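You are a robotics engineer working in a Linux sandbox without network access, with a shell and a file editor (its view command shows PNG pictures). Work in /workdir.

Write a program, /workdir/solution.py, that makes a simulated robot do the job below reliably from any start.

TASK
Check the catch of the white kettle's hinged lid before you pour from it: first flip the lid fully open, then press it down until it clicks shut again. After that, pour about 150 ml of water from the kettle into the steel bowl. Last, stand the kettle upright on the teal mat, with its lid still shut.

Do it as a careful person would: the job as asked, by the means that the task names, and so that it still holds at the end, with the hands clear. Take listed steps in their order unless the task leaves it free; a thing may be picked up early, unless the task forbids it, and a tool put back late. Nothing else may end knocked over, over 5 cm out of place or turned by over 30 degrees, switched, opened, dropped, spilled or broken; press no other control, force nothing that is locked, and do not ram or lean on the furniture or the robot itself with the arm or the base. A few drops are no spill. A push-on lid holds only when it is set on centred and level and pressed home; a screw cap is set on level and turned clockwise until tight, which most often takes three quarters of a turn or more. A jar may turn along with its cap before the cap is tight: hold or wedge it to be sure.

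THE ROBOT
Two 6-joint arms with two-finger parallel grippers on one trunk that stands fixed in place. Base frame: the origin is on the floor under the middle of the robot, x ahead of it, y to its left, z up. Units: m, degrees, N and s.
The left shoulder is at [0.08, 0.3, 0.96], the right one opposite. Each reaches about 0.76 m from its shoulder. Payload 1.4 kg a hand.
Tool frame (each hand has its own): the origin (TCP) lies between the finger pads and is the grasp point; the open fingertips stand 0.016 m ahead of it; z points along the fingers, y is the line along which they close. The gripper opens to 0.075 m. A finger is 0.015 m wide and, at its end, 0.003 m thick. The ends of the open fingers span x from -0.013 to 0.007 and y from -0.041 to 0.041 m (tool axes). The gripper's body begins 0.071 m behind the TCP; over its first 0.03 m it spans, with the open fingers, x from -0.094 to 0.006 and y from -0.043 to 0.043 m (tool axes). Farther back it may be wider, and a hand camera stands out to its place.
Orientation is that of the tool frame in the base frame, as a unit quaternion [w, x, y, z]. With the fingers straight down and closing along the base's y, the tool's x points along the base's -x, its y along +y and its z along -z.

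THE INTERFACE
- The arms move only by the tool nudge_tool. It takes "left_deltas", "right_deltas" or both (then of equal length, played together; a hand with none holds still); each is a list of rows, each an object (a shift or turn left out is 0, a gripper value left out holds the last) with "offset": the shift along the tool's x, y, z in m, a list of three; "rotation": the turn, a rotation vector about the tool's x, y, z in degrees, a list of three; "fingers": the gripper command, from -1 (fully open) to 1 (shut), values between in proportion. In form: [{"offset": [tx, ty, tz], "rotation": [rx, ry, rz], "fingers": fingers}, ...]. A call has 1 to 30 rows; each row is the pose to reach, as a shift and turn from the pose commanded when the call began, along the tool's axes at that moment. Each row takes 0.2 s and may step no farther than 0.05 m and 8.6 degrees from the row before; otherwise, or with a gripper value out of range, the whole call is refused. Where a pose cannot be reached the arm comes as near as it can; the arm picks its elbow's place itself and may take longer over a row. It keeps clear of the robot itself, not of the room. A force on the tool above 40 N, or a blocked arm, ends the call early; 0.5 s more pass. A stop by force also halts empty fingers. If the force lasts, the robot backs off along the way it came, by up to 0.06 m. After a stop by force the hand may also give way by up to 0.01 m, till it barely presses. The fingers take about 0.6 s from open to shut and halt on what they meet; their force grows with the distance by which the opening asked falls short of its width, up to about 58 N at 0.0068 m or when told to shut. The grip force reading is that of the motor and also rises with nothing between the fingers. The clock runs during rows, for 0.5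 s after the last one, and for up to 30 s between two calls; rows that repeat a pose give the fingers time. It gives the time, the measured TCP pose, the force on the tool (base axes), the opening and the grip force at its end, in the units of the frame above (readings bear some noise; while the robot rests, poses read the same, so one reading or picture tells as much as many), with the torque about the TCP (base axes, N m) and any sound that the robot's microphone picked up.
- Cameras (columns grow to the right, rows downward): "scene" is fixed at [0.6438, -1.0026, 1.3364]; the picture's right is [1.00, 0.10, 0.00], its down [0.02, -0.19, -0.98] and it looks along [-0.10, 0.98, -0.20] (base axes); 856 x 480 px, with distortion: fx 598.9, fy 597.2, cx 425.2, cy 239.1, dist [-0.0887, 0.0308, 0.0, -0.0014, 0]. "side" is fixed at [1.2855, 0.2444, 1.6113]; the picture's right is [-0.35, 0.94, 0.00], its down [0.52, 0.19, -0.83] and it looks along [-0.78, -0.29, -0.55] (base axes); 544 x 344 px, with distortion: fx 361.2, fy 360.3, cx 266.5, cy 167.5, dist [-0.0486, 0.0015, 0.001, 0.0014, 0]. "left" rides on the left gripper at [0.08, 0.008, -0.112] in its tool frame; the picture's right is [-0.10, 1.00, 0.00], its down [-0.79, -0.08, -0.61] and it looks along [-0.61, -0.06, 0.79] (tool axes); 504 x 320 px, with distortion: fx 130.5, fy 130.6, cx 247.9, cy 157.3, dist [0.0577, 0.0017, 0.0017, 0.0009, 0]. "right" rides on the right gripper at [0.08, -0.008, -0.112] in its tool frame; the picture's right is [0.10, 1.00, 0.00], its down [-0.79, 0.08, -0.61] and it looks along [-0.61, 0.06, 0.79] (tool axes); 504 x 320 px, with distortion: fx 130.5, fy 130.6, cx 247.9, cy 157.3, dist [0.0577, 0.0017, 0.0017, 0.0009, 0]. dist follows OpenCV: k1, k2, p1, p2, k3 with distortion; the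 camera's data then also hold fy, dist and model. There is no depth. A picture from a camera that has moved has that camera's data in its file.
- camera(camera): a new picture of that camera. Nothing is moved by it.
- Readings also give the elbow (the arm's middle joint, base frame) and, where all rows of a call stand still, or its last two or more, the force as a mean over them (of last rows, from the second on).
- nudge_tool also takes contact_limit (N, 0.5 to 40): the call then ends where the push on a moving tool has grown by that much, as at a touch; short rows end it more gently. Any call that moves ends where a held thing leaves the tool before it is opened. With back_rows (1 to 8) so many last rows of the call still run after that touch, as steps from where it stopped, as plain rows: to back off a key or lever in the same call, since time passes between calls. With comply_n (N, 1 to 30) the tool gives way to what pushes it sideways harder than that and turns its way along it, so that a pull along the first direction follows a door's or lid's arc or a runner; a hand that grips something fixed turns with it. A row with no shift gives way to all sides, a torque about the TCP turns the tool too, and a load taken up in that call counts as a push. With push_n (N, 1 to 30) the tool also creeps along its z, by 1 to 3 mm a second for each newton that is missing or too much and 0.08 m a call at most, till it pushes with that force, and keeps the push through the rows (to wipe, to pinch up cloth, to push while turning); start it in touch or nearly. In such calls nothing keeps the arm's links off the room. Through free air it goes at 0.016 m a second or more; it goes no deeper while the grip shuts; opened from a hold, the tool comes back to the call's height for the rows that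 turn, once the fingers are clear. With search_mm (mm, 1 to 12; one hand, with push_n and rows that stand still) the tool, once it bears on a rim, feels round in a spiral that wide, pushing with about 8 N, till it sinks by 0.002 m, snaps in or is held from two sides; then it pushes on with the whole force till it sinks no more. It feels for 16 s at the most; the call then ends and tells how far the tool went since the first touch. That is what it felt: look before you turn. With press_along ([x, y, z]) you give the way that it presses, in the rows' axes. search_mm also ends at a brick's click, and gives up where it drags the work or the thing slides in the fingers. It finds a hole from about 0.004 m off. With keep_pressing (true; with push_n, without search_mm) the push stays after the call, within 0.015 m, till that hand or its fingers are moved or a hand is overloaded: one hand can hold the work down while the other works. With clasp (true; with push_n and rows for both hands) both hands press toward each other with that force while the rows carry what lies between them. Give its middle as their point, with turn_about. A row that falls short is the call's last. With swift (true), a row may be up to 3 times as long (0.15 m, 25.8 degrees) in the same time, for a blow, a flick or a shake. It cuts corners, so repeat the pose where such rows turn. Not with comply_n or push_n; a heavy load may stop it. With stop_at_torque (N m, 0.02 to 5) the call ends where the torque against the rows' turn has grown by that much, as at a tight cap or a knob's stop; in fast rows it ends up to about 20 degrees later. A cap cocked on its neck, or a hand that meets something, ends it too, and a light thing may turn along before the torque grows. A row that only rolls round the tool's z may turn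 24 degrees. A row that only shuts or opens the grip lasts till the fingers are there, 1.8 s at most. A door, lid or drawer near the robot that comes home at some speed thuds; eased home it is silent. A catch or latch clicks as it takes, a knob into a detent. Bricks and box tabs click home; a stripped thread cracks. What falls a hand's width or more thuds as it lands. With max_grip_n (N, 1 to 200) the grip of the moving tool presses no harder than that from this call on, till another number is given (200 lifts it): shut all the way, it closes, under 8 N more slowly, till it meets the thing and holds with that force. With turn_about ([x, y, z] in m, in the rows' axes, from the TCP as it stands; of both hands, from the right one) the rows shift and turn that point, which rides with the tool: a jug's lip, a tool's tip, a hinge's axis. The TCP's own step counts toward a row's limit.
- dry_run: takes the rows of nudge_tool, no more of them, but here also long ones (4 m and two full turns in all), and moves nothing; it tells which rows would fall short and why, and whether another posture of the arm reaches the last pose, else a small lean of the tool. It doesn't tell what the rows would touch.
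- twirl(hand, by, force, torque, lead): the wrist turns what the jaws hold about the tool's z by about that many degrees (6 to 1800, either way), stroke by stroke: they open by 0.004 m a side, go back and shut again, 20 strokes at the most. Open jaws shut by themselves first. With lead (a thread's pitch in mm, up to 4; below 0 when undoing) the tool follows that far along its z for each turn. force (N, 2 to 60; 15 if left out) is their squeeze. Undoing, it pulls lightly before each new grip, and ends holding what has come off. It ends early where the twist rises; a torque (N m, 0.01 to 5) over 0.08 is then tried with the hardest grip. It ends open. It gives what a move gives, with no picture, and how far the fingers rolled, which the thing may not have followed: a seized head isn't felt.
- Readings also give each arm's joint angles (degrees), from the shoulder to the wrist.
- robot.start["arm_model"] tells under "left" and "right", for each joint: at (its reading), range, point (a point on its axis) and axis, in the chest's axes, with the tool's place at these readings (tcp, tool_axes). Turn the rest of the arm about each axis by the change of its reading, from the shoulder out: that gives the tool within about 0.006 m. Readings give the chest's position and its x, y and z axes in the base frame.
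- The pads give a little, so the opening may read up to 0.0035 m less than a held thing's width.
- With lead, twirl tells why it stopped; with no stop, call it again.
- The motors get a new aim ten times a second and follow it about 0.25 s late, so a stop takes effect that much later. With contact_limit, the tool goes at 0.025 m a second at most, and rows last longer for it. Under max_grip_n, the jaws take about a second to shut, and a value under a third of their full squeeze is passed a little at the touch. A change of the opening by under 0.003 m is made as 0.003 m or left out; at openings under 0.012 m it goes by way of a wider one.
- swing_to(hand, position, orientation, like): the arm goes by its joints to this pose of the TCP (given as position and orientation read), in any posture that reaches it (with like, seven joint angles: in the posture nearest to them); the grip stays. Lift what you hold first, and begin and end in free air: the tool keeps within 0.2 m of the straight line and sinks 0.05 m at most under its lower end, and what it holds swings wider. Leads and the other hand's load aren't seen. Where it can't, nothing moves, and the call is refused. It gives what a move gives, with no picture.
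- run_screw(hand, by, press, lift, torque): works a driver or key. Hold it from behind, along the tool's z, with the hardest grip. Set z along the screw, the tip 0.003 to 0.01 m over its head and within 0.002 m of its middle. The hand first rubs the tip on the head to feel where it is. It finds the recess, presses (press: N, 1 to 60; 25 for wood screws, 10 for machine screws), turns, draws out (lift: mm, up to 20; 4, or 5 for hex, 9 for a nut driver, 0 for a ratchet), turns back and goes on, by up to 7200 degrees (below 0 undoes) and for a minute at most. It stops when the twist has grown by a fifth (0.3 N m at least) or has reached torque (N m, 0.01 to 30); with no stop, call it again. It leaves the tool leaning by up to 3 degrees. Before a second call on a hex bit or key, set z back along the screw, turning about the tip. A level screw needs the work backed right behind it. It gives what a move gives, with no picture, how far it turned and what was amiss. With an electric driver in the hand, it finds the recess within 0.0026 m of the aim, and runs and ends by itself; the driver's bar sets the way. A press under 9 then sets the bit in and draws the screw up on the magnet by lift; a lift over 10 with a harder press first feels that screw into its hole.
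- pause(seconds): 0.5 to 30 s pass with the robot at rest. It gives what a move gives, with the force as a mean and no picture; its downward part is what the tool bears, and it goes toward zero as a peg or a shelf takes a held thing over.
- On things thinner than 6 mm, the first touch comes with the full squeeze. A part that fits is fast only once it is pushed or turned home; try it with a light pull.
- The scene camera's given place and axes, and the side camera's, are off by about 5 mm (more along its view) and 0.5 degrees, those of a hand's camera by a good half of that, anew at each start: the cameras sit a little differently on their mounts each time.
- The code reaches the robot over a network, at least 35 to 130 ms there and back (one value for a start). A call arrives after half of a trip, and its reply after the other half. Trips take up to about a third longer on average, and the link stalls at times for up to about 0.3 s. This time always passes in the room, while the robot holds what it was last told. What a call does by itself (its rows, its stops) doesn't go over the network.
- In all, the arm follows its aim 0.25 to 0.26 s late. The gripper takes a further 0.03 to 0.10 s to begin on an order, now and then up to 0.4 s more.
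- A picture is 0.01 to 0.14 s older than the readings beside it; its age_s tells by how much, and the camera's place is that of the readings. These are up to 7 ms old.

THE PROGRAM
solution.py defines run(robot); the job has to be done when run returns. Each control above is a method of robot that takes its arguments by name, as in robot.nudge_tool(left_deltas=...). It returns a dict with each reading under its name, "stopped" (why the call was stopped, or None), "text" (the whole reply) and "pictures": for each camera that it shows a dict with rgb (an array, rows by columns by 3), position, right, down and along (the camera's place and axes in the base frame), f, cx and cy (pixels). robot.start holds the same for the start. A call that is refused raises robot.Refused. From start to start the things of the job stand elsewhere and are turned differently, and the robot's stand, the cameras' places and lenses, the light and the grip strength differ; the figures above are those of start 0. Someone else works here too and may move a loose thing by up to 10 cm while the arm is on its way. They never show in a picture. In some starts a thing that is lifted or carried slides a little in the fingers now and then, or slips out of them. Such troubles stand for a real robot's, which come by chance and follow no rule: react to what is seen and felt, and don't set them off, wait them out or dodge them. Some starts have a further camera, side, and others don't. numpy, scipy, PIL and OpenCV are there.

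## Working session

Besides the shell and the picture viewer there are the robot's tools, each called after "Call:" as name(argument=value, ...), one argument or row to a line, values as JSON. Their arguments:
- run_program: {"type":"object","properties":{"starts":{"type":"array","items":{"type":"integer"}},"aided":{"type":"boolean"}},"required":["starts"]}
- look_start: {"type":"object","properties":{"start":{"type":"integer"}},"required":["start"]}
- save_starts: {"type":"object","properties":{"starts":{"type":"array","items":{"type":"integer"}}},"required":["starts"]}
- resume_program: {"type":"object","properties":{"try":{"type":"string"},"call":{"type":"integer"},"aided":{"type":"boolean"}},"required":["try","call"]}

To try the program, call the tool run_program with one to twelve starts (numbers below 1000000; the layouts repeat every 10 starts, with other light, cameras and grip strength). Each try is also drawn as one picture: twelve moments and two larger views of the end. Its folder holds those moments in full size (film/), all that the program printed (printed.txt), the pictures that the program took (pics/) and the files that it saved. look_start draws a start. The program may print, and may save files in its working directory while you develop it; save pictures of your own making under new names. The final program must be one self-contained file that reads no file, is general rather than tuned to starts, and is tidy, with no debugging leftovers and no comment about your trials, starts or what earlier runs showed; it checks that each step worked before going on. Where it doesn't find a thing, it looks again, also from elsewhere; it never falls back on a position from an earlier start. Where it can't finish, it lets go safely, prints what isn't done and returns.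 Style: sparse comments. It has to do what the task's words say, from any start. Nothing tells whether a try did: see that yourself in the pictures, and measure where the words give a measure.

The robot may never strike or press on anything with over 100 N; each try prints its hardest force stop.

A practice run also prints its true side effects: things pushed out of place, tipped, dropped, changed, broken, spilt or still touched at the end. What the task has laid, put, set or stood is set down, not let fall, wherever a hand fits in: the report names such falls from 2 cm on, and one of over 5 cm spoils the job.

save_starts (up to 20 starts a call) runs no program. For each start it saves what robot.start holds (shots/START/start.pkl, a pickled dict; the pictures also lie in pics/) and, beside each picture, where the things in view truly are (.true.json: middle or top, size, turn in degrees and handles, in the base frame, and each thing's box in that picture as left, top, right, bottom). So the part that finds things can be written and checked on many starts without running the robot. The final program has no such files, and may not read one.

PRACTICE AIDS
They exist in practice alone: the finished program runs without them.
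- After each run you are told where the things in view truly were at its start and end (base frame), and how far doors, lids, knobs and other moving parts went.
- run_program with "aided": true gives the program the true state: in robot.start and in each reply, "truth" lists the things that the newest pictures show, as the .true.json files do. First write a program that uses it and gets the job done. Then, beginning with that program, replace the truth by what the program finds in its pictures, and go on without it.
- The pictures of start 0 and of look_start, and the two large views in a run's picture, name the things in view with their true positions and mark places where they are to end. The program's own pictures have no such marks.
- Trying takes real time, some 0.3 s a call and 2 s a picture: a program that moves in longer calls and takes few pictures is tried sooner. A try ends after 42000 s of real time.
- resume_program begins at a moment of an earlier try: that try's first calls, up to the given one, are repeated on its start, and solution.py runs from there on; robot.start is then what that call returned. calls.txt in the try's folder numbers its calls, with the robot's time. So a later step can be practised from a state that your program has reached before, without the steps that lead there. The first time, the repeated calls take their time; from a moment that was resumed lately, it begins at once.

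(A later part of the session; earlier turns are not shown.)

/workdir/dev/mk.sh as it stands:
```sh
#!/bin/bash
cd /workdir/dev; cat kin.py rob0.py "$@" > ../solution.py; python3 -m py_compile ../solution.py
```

```bash
cd /workdir; wc -l src/*.py; cat src/mk.sh
```

```text
  157 src/a_geom.py
  277 src/b_see.py
  171 src/c_arm.py
  596 src/d_job.py
    7 src/x_dry.py
    5 src/x_exp.py
   12 src/x_exp2.py
    1 src/x_lid.py
   83 src/x_log.py
   26 src/x_wet.py
 1335 total
#!/bin/bash
cd /workdir/src; cat a_geom.py b_see.py c_arm.py d_job.py "$@" > ../solution.py; python3 -m py_compile ../solution.py
```

```bash
cd /workdir; cat src/d_job.py
```

```text
# ---- the job

def grasp(lean, azimuth, place):
    """The tool coming from this azimuth, leaning down, with its camera below."""
    return pose(turn(Z, azimuth) @ turn(Y, -90 - lean) @ turn(Z, 180), place)


def knob_grasp(lean, azimuth=0, lid=0, knob=(-0.0035, 0, 0.0095)):
    return grasp(lean, azimuth, apply(about(HINGE, Y, lid), KNOB)) @ inv(pose(p=knob))


def handle_grasp(side):
    """From the side, with one finger through the handle, and the way back out."""
    out = Y if side == "right" else -Y
    T = pose(turn(Y, -3.9), (0.1263, 0, 0.085)) @ grasp(15, heading(out), -0.028 * out) @ pose(p=(-0.002, 0, -0.016))
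    return T, out


def mass_centre(tilt):
    return np.array([np.interp(tilt, [0, 90], [0.012, 0.004]), 0, np.interp(tilt, [0, 70, 95], [0.06, 0.075, 0.09])])


def pouring(bowl, azimuth, tilt):
    """The kettle tilted toward the azimuth, its spout well inside the bowl's rim and its body clear of it."""
    inside, t = 0.08, np.radians(np.maximum(tilt, 1))
    height = np.maximum(np.minimum(inside / np.tan(t) + 0.04, 0.195 * np.cos(t) + 0.045), 0.05)
    spout = bowl - (BOWL_RADIUS - inside) * radial(azimuth) + np.multiply.outer(BOWL_HEIGHT + height, Z)
    return pose(turn(Z, azimuth + 180) @ turn(Y, -tilt), spout) @ pose(p=-SPOUT)


def around(place, reach, yaws):
    """Places to stand the kettle near this one, clear of the table's front edge."""
    steps = np.arange(-reach, reach + 0.001, 0.02)
    return np.concatenate([standing(place + (x, y, 0), yaws) for x in steps for y in steps
                           if np.hypot(x, y) <= reach + 0.001 and place[0] + x > min(0.42, place[0] + reach - 0.01)])


class Flow:
    """Estimates the water poured from noisy weighings. Each guess holds the tilt at which the water begins to run,
    the millilitres that a further degree frees, and the share of the freed water that runs out in a second."""

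    def __init__(self):
        guesses = np.meshgrid(np.arange(SAFE_TILT - 3, 115, 0.25), np.linspace(11, 26, 6), np.geomspace(0.1, 1.2, 6))
        self.onset, self.slope, self.pace = (g.ravel() for g in guesses)
        self.out = np.zeros(len(self.onset))
        self.totals, self.terms = [0 * self.out], [(0, 0, 30)]
        self.poured = self.freed = self.load = 0

    def add(self, load, tilt, side, seconds):
        freed = np.maximum(self.slope * (tilt - self.onset), self.out)
        self.out = self.out + (freed - self.out) * (1 - np.exp(-self.pace * seconds))
        # The true total stays the same; its reading also holds the friction and a small drift with the tilt.
        self.totals.append(load / WATER + self.out)
        self.terms.append((1, side, tilt - SAFE_TILT))
        A, totals = np.array(self.terms), np.array(self.totals)
        cost = np.sum((totals - A @ (np.linalg.pinv(A) @ totals)) ** 2, 0) / (2 * 20 ** 2)
        belief = np.exp(cost.min() - cost)
        self.poured, self.freed, total = np.average([self.out, freed, totals[1:].mean(0)], 1, belief)
        self.load = (total - self.poured) * WATER


class Job:
    def __init__(self, robot):
        self.link = Link(robot)
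        self.left, self.right = Arm(self.link, "left"), Arm(self.link, "right")
        self.fixed = [name for name in ("scene", "side") if name in robot.start["pictures"]]
        self.level = {}
        self.kettle = self.bowl = self.mat = None
        self.holder = self.held = None  # the arm on the handle, and its tool in the kettle's frame
        self.weight, self.opened, self.lifted, self.poured = 11, False, False, 0
        self.exits = {}  # for a hand at the kettle: its way out
        self.way_back = []  # for the kettle over the bowl

    # -- finding

    def fixed_views(self):
        views = []
        for name in self.fixed:
            view = self.link.view(name)
            if name not in self.level:  # the bowl's apparent size tells how far the camera's pitch is off
                T, score = find_round(view, bowl_outline)
                self.level[name] = np.clip(T[2, 3] - TABLE, -0.025, 0.025) if score > 0.45 else 0
            view.T[2, 3] -= self.level[name]
            views.append(view)
        return views

    def find(self, name, finder, views=None, least=0.36):
        """Gives the place on the table and the views and poses that agree on it. Free hands move aside and look too."""
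        free = [arm for arm in (self.left, self.right) if arm not in self.exits]
        for yaw in (None, -50, 5, 35):
            if yaw is not None:
                for arm in free:
                    self.rest(arm, yaw if arm is free[0] else -50)
                views = self.fixed_views() + [arm.view() for arm in free]
            found = [(view, *finder(view)) for view in views or self.fixed_views()]
            _, best, top = max(found, key=lambda f: f[2])
            if top > least:
                found = [f for f in found if f[2] > least and apart(f[1], best)[0] < 0.04]
                place = np.average([T[:3, 3] for _, T, _ in found], 0, [score ** 2 for _, _, score in found])
                return np.r_[place[:2], TABLE], found
        raise Trouble(f"the {name} is not to be seen")

    def find_kettle(self, views=None, yaw=None):
        last = None if self.kettle is None else self.kettle[:3, 3]
        place, found = self.find("kettle", lambda view: find_round(view, round_outline, last), views)
        if yaw is None:
            yaws = np.arange(0, 360, 5)
            yaw = yaws[np.argmax(sum(yaw_scores(view, T, yaws) for view, T, _ in found))]
        self.kettle = standing(place, yaw)

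    def find_bowl(self, views=None):
        self.bowl = self.find("bowl", lambda view: find_round(view, bowl_outline, self.bowl), views)[0]

    def find_mat(self, K, views=None):
        self.mat = self.find("mat", lambda view: find_mat(view, K), views, 0.25)[0] + MAT_HEIGHT * Z

    def survey(self):
        views = self.fixed_views()
        self.find_bowl(views)
        self.find_kettle(views)

    def sight(self, arm, K):
        """The kettle's pose as this hand's camera sees it, that is with the hand's own errors."""
        T, score = find_near(arm.view(), K)
        if score < 0.48:
            raise Trouble(f"the {arm.side} hand has lost sight of the kettle")
        return T

    # -- going to and from the kettle

    def room(self, T, balls=HAND):
        return clearance(T, balls, self.bowl, BOWL_RADIUS, BOWL_HEIGHT)

    def travel(self, arm, target):
        """A free move, over the top where the direct way passes near the kettle or the bowl."""
        options = []
        for rise in (0, 0.06, 0.12):
            q = arm.chain.inverse(np.array([arm.goal, target]))
            middle = q.mean(0) - rise * np.array([0, 200, 0, 0, 0, 0])
            way = arm.way([arm.chain.forward(middle), target], True)[4:-4]
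            free = min(self.room(way).min(), clearance(way, HAND, self.kettle[:3, 3], 0.1, 0.225).min()) if self.kettle is not None else 1
            options.append((min(free, 0.04) - 0.01 * rise, middle))
        arm.go(arm.chain.forward(max(options, key=lambda o: o[0])[1]), target, by_joints=True, step=0.038)

    def rest(self, arm, yaw=-25):
        arm.bias = np.zeros(6)
        self.travel(arm, arm.chain.forward([yaw, -30, 85, 65, 90, 0]))

    def close_in(self, arm, K, hold, offsets):
        """Goes to a grasp in stages, with a look after each."""
        for offset in offsets:
            self.exits[arm] = [K @ shift(hold, d) for d in offsets[-2::-1]]
            arm.settle(arm.reachable(K @ shift(hold, offset)), 0.002 + 0.02 * norm(offset), fingers=HALF_OPEN)
            K, before = self.sight(arm, K), K
            if apart(K @ hold, before @ hold)[0] > 0.03:
                raise Trouble("the kettle has moved")
        if apart(arm.now, K @ hold)[0] > 0.003:
            arm.settle(arm.reachable(K @ hold))
        return K

    def withdraw(self, arm):
        if arm in self.exits:
            arm.relax()
            arm.grip(HALF_OPEN, max_grip_n=200)
            if arm is self.holder:
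                self.holder = None
            arm.go(*self.exits.pop(arm), step=0.025)

    def start_over(self):
        if self.lifted and self.holder.opening > 0.014:
            self.put_aside([self.holder], np.arange(140, 226, 5))
        self.lifted, self.way_back = False, []
        for arm in (self.left, self.right):
            self.withdraw(arm)
            self.rest(arm)
        self.survey()

    def persist(self, action, times):
        for attempt in range(times):
            try:
                if attempt:
                    self.start_over()
                return action()
            except Trouble as trouble:
                if attempt == times - 1:
                    raise
                print(f"Trying again: {trouble}.")

    def hover(self):
        """Brings the left camera to where it sees the whole kettle."""
        arm, place = self.left, self.kettle[:3, 3]
        azimuth = heading(arm.chain.base - place)
        spots = np.array([standing(place, azimuth) @ shift(knob_grasp(30), (back, 0, 0.06)) for back in np.arange(0.06, 0.25, 0.02)])
        self.travel(arm, spots[np.argmax(np.minimum(arm.chain.margin(spots), 8))])
        K = self.sight(arm, self.kettle)
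        self.find_kettle(yaw=yaw_of(K))
        return K

    def take_knob(self, K, lean, azimuth):
        arm, hold = self.left, knob_grasp(lean, azimuth)
        arm.go(arm.reachable(K @ shift(hold, 0.04 * Z)), by_joints=True, fingers=HALF_OPEN)
        K = self.close_in(arm, self.sight(arm, K), hold, [0.035 * Z, 0.012 * Z, 0 * Z])
        arm.go(shift(arm.goal, -0.009 * Z))  # until the fingertips rest on the lid
        arm.grip(1, max_grip_n=200)
        if not 0.016 < arm.opening < 0.028:
            raise Trouble("the knob is not between the fingers")
        arm.relax()
        return self.sight(arm, K)

    def take_handle(self, arm):
        if self.handle_margin(arm, self.kettle) < -1:
            raise Trouble("the handle is out of reach")
        hold, out = handle_grasp(arm.side)
        start = 0.09 * out + (0.02, 0, 0.1)
        self.travel(arm, self.kettle @ shift(hold, start))
        K = self.close_in(arm, self.sight(arm, self.kettle), hold, [0.08 * out + 0.015 * Z, 0.045 * out + 0.004 * Z, 0 * Z])
        self.exits[arm].append(K @ shift(hold, start))
        arm.grip(1, max_grip_n=200)
        self.holder, self.held = arm, inv(K) @ arm.now
        self.look_at_grip()
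        arm.calibrate(self.held, self.kettle[:3, 3])

    def look_at_grip(self):
        arm = self.holder
        if not 0.014 < arm.opening < 0.03:
            raise Trouble("the handle is not between the fingers")
        K, view = arm.now @ inv(self.held), arm.view()
        spread, pivot = [0.004, 0.004, 0.015, 5, 5, 8], self.held[:3, 3]
        T, score = fit(view, kettle_outline, K, spread, (8, 6, 4, 3, 3, 3), pivot=pivot)
        if score < 0.5:
            T, score = best_of([fit(view, kettle_outline, K @ shift(about(pivot, X, a), d * Z), spread, (16, 12, 8, 6, 4, 3, 3), pivot)
                                for a in (-8, 0, 8) for d in (-0.03, -0.015, 0, 0.015)])
        if score < 0.35:
            raise Trouble("the kettle has slipped in the fingers")
        self.held = inv(T) @ arm.now

    # -- turning the kettle's handle toward the robot

    def handle_margin(self, arm, K):
        """Degrees to spare for taking and lifting a kettle that stands so; a hand near the bowl counts against it."""
        hold, out = handle_grasp(arm.side)
        before, centre = K @ shift(hold, 0.08 * out + 0.015 * Z), apply(inv(hold), mass_centre(0))
        return np.min([arm.chain.margin(before), arm.chain.margin(K @ shift(hold, LOW * Z), -self.weight * Z, centre),
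                       200 * (np.min([self.room(before), self.room(K @ hold), self.room(K, BODY)], 0) - 0.02)], 0)

    def working_margin(self, K):
        hold = handle_grasp("right")[0]
        knob = [self.left.chain.margin(K @ knob_grasp(45), -25 * Z, np.zeros(3)), self.left.chain.margin(K @ shift(knob_grasp(45), 0.035 * Z))]
        raised = self.right.chain.margin(self.right.raised(K, HIGH) @ hold, -self.weight * Z, apply(inv(hold), mass_centre(0)))
        return np.min([self.handle_margin(self.right, K), 2 * np.min(knob, 0), raised + 3], 0)

    def plan_stroke(self, K):
        """Lean and azimuth of the grasp, and the turn and shift of the next stroke."""
        chain, place, yaw = self.left.chain, K[:3, 3], yaw_of(K)
        spots = around(place, 0.12, np.arange(140, 191, 5))
        target = spots[np.argmax(np.minimum(self.working_margin(spots), 15) - 50 * norm(spots[:, :3, 3] - place, axis=1))]
        avoid = heading(self.bowl - place) if norm(self.bowl - place) < 0.29 else 30
        wanted, way = (yaw_of(target) - avoid) % 360 - (yaw - avoid) % 360, target[:3, 3] - place
        if abs(wanted) < min(norm(way) / 0.0012, 40):  # the kettle slides easily only while it turns
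            wanted = 60 if wanted >= 0 else -60
        way = way * min(1, 0.0006 * min(abs(wanted), 80) / (norm(way) + 1e-6))
        facing, azimuths, options = heading(chain.base - place), np.arange(-60, 61, 5), []
        for lean in range(45, 19, -5):
            first, last = [np.minimum(*[chain.margin(standing(p + up, facing + azimuths) @ knob_grasp(lean)) for up in (0, 0.04 * Z)]) > 4
                           for p in (place, place + way)]
            first &= (lean > 42) | (np.abs(wrap(facing + azimuths - yaw)) > 32)  # keeps the camera off the handle
            for a in azimuths[first] if last.any() else []:
                sweep = np.clip(wanted, azimuths[last][0] - a, azimuths[last][-1] - a)
                options.append((abs(wanted - sweep) + 1.2 * (45 - lean) + 0.1 * abs(a + sweep / 2), lean, facing + a - yaw, sweep))
        if not options:
            raise Trouble("the knob is out of reach")
        return (*min(options)[1:], way)

    def face_handle(self):
        arm = self.left
        for strokes in range(8):
            K = self.hover()
            if self.working_margin(self.kettle) > (4 if strokes else 6):
                return K
            lean, azimuth, sweep, way = self.plan_stroke(self.kettle)
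            K = self.take_knob(K, lean, azimuth)
            hold = inv(K) @ arm.goal
            t = np.linspace(0, 1, 13)[1:]
            stroke = shift(K @ standing((0, 0, 0), sweep * t), np.outer(t, way)) @ hold
            stroke = stroke[(arm.chain.margin(stroke) > 0) | (t < 0.3)]
            self.exits[arm] = [shift(stroke[-1], 0.04 * Z)]
            arm.go(*stroke, step=0.018)
            self.withdraw(arm)
            self.kettle = standing(self.kettle[:3, 3] + way, yaw_of(self.kettle) + 0.9 * sweep)
        raise Trouble("the handle won't come round")

    # -- the lid

    def pull_catch(self):
        """Pulls the knob up harder and harder while the other hand holds the kettle down."""
        left, right = self.left, self.right
        at_knob, free = apply(inv(self.held), KNOB), False
        with contextlib.suppress(Trouble):
            for pull in range(4, 35, 2):
                height = left.now[2, 3] - apply(right.now, at_knob)[2]
                right.go(right.goal, force=min(pull - 4, 21) * Z, point=at_knob)
                left.go(left.goal, force=-pull * Z, point=np.zeros(3))
                free = left.now[2, 3] - apply(right.now, at_knob)[2] - height > 0.012 or left.now[2, 3] - left.goal[2, 3] > 0.02
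                if free or left.opening < 0.006:
                    break
        left.relax()
        right.go(right.goal, force=0 * Z, step=0.045)
        if not free or left.opening < 0.006:
            raise Trouble("the catch hasn't let go")

    def swing_lid(self, mount, knob, to):
        """Leads the knob round the hinge. The kettle rides on the right hand, the knob on the left. Gives the angle reached."""
        def angle():
            spoke = apply(inv(self.right.now @ mount) @ self.left.now, knob) - HINGE
            return np.degrees(np.arctan2(spoke[2], -spoke[0]) - np.arctan2(*((KNOB - HINGE)[[2, 0]] * [1, -1])))

        angles = np.linspace(angle(), to, 8)[1:]
        way = self.right.now @ mount @ knob_grasp(np.interp(angles, [0, 82], [45, 25]), 0, angles, knob)
        self.exits[self.left] = [shift(way[-1], 0.04 * Z)]
        self.left.go(*way, step=0.012)
        return angle()

    def flip_lid(self, K):
        mount, knob = inv(self.right.now) @ K, apply(inv(self.left.now) @ K, KNOB)
        self.pull_catch()
        self.left.grip(1, max_grip_n=12)  # lets the knob turn between the pads
        with contextlib.suppress(Trouble):
            self.opened = any(self.swing_lid(mount, knob, to) > 81 for to in (102, 112)) and self.left.opening > 0.006
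            self.link.clicked = False
            self.swing_lid(mount, knob, -2)
            if self.opened and self.left.opening > 0.006:
                return
        self.left.relax()
        self.left.grip(HALF_OPEN)
        self.swing_lid(mount, 0.05 * Z, 85)  # the lid may still stand open: the fingertips push it over
        self.left.grip(1)
        self.swing_lid(mount, 0.025 * Z, 15)
        raise Trouble("the lid hasn't followed the hand")

    def lid_gives(self):
        """Tries the lid with a light pull."""
        arm = self.left
        arm.relax()
        arm.grip(1, max_grip_n=12)
        height = arm.now[2, 3]
        arm.go(arm.goal, force=-6 * Z, point=np.zeros(3))
        risen = arm.now[2, 3] - height
        arm.go(arm.goal, force=0 * Z)
        return risen > 0.003

    def press_lid(self):
        arm = self.left
        arm.grip(1, max_grip_n=200)
        for push in range(4, 33, 4):
            try:
                arm.go(arm.goal, force=push * Z, point=np.zeros(3))
            except Refusal:  # the aim of so hard a push lies within the other hand
                self.withdraw(self.right)
                self.rest(self.right)
            if self.link.clicked:
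                break
        arm.go(arm.goal, force=0 * Z)
        if not self.link.clicked and self.lid_gives():
            raise Trouble("the lid hasn't clicked shut")

    def check_lid(self):
        K = self.face_handle()
        self.left.go(K @ shift(knob_grasp(35), (0.03, 0, 0.05)), by_joints=True)
        self.take_handle(self.right)
        K = self.take_knob(self.sight(self.left, K), 45, 0)
        if not self.opened:
            self.flip_lid(K)
        self.press_lid()
        self.withdraw(self.left)
        self.rest(self.left)

    # -- carrying

    @property
    def carried(self):
        return self.holder.truly @ inv(self.held)

    def carry(self, *poses, tilt=0, share=1, step=0.045):
        """Takes the kettle through these poses, bearing this share of its weight in the end."""
        self.holder.go(*[self.holder.as_read(K @ self.held) for K in poses], force=-share * self.weight * Z,
                       point=apply(inv(self.held), mass_centre(tilt)), step=step)

    def check_grip(self):
        self.look_at_grip()
        distance, angle = apart(self.held, handle_grasp(self.holder.side)[0])
        if distance > 0.016 or angle > 13:
            raise Trouble("the kettle has slid in the fingers")

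    def lift(self):
        self.look_at_grip()
        home, self.holder.bias = self.carried, np.zeros(6)
        self.kettle, self.lifted = standing(self.kettle[:3, 3], yaw_of(home)), True
        self.carry(home, share=0.75, step=0.04)
        self.carry(shift(home, 0.06 * Z), step=0.025)
        self.check_grip()

    def come_back(self):
        if self.way_back:
            self.carry(self.way_back[0], tilt=ENTRY_TILT)
            self.carry(self.way_back[1])
            self.way_back = []

    def bring_over(self, K):
        """Carries the kettle well above the table and comes down to just over this place."""
        arm = self.holder
        with contextlib.suppress(Trouble):
            self.look_at_grip()
        here = standing(np.r_[self.carried[:2, 3], TABLE], yaw_of(self.carried))
        way = [arm.raised(T, 0.1) for T in (here, K)] if apart(here, K)[0] > 0.04 else []
        self.carry(*way[int(self.carried[2, 3] > TABLE + 0.09):], shift(K, LOW * Z))

    def set_down(self, K):
        arm = self.holder
        self.carry(shift(K, 0.02 * Z), step=0.015)
        self.carry(K, share=0.7, step=0.015)
        self.carry(K, share=0, step=0.025)
        self.kettle, self.lifted = standing(np.r_[K[:2, 3], TABLE], yaw_of(K)), False
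        out = handle_grasp(arm.side)[1]
        self.exits[arm] = [shift(arm.now, K[:3, :3] @ d) for d in (0.045 * out + 0.004 * Z, 0.08 * out + 0.015 * Z, 0.09 * out + (0.02, 0, 0.1))]

    def put_aside(self, arms, yaws):
        """Stands the kettle near its last place, where these arms can take it."""
        self.come_back()
        place = self.kettle[:3, 3]
        spots = around(place, 0.08, yaws)
        margins = np.min([self.handle_margin(arm, spots) for arm in arms], 0)
        distance, angle = apart(spots, self.kettle)
        spot = spots[np.argmax(np.minimum(margins, 12) - 60 * distance - 0.02 * angle)]
        self.bring_over(spot)
        self.set_down(spot)

    # -- pouring

    def entry(self, azimuth):
        return shift(pouring(self.bowl, azimuth, ENTRY_TILT), 0.04 * Z)

    def plan_pour(self):
        """The direction of pouring that leaves the joints the most room, on the way and at full tilt."""
        def margin(azimuth):
            way = blend(self.right.raised(self.kettle, HIGH), self.entry(azimuth), np.linspace(0.2, 1, 5))
            poses = np.concatenate([way, pouring(self.bowl, azimuth, np.array([SAFE_TILT, 85, 100]))])
            return self.right.chain.margin(poses @ self.held, -self.weight * Z, apply(inv(self.held), mass_centre(70))).min()

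        return max(range(-110, -44, 5), key=margin)

    def bowl_has_moved(self):
        before = self.bowl
        self.find_bowl()
        moved = norm(self.bowl - before) > 0.02
        self.bowl = self.bowl if moved else before
        return moved

    def dose(self, azimuth, wanted):
        """Tilts the kettle little by little and weighs it by the wrist's sag, bobbing so that the friction cancels."""
        arm, held, already = self.holder, self.held, self.poured
        flow, count, clock = Flow(), 0, self.link.time

        def bob(tilt, weigh=True):
            nonlocal count, clock
            side, count = (-1) ** count, count + 1
            arm.goal, arm.point = arm.as_read(pouring(self.bowl, azimuth, tilt) @ held), apply(inv(held), mass_centre(tilt))
            arm.hop(shift(arm.aim(arm.goal, arm.force, arm.point), 0.007 * side * Z))
            if count % 8 == 2 and flow.freed - flow.poured < 25:
                self.check_grip()
                if self.bowl_has_moved():
                    raise Trouble("the bowl has moved")
            if weigh:
                reached = np.degrees(np.arccos((arm.truly @ inv(held))[2, 2]))
                flow.add(arm.load(apply(inv(self.held), mass_centre(tilt))), reached, side, self.link.time - clock)
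            self.poured, clock = already + flow.poured, self.link.time

        def weigh_at_rest(tilt):
            for step in np.arange(tilt - 9, SAFE_TILT, -9):
                bob(step, False)
            for n in range(12):
                bob(SAFE_TILT, n > 1)

        tilt = SAFE_TILT
        weigh_at_rest(tilt)
        for _ in range(3):
            for step in np.arange(tilt - 3, SAFE_TILT, -9)[::-1]:
                bob(step, False)
            for _ in range(70):
                tilt = min(tilt + np.clip((wanted + 35 - flow.freed) / 90, 0, 1.3), FULL_TILT)
                bob(tilt)
                if flow.poured > wanted - 6:
                    break
            weigh_at_rest(tilt)
            if flow.poured > wanted - 18 or tilt == FULL_TILT:
                break
        self.weight = flow.load

    def pour(self):
        arm = self.right
        if self.poured > AMOUNT - 25:
            return
        if self.holder is None:
            if self.working_margin(self.kettle) < 2:
                self.face_handle()
                self.rest(self.left)
            self.take_handle(arm)
        self.lift()
        self.carry(arm.raised(self.kettle, HIGH))
        self.find_bowl()
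        for _ in range(3):
            self.check_grip()
            azimuth = self.plan_pour()
            self.way_back = [self.entry(azimuth), arm.raised(self.kettle, HIGH)]
            self.carry(self.entry(azimuth), tilt=ENTRY_TILT)
            if not self.bowl_has_moved():
                break
        self.check_grip()
        self.carry(pouring(self.bowl, azimuth, SAFE_TILT), tilt=SAFE_TILT)
        self.dose(azimuth, AMOUNT - self.poured)
        self.come_back()
        if self.poured < AMOUNT - 35:
            raise Trouble(f"only about {self.poured:.0f} ml have run out")

    # -- putting it on the mat

    def plan_stand(self, arm):
        """The best pose on the mat for this arm, and its margin. Gives up a little of the centring for reach."""
        inward = radial(heading(arm.chain.base - self.mat))
        spots = np.concatenate([standing(self.mat + d * inward, np.arange(130, 260, 5)) for d in (0, 0.01, 0.02, 0.03)])
        margins = self.handle_margin(arm, spots)
        offsets = norm(spots[:, :3, 3] - self.mat, axis=1)
        best = np.argmax(np.minimum(margins, 0.02 * margins) - 200 * offsets)
        return spots[best], margins[best] - 200 * offsets[best]

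    def pass_to(self, arm):
        """Has the kettle lifted by this arm, by way of the table if the other one holds it or is nearer."""
        other = self.left if arm is self.right else self.right
        if self.holder is None and self.handle_margin(arm, self.kettle) < 1:
            self.take_handle(other)
            self.lift()
        if self.holder is other:
            self.put_aside([arm, other], np.arange(180, 226, 5))
            self.withdraw(other)
            self.rest(other)
            self.find_kettle(yaw=yaw_of(self.kettle))
        if self.holder is None:
            self.take_handle(arm)
            self.lift()

    def off_centre(self):
        views = self.fixed_views()
        self.find_kettle(views, yaw_of(self.kettle))
        self.find_mat(self.kettle, views)
        return (self.mat - self.kettle[:3, 3]) * [1, 1, 0]

    def stand_on_mat(self):
        self.find_mat(self.carried if self.holder else self.kettle)
        arm = max((self.left, self.right), key=lambda arm: min(self.plan_stand(arm)[1], 4) + (arm is self.holder))
        self.pass_to(arm)
        correction = np.zeros(3)
        for tolerance in (0.016, 0.02, 0.025, 0.03):
            mat, (spot, _) = self.mat, self.plan_stand(arm)
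            if self.handle_margin(arm, spot) < -6:
                raise Trouble("the mat is out of reach")
            self.bring_over(shift(spot, correction))
            self.find_mat(self.carried)
            if norm(self.mat - mat) > 0.02:
                continue
            self.set_down(shift(spot, correction))
            miss = self.off_centre() + (spot[:3, 3] - mat)
            if norm(miss) < tolerance:
                break
            correction = np.clip(correction + miss, -0.03, 0.03)
            self.lift()
        else:
            raise Trouble("the kettle doesn't come to the middle of the mat")
        self.withdraw(arm)
        self.rest(arm)
        if norm(self.off_centre()) > 0.05:
            raise Trouble("the kettle doesn't stand on the mat")


def run(robot):
    job = Job(robot)
    steps = [("check the lid's catch", job.check_lid), ("pour the water", job.pour), ("stand the kettle on the mat", job.stand_on_mat)]
    try:
        job.start_over()
        while steps:
            job.persist(steps[0][1], 4)
            steps.pop(0)
    except Trouble as trouble:
        print(f"Not done: {', '.join(name for name, _ in steps)}. Reason: {trouble}.")
        with contextlib.suppress(Trouble):
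            job.start_over()
```

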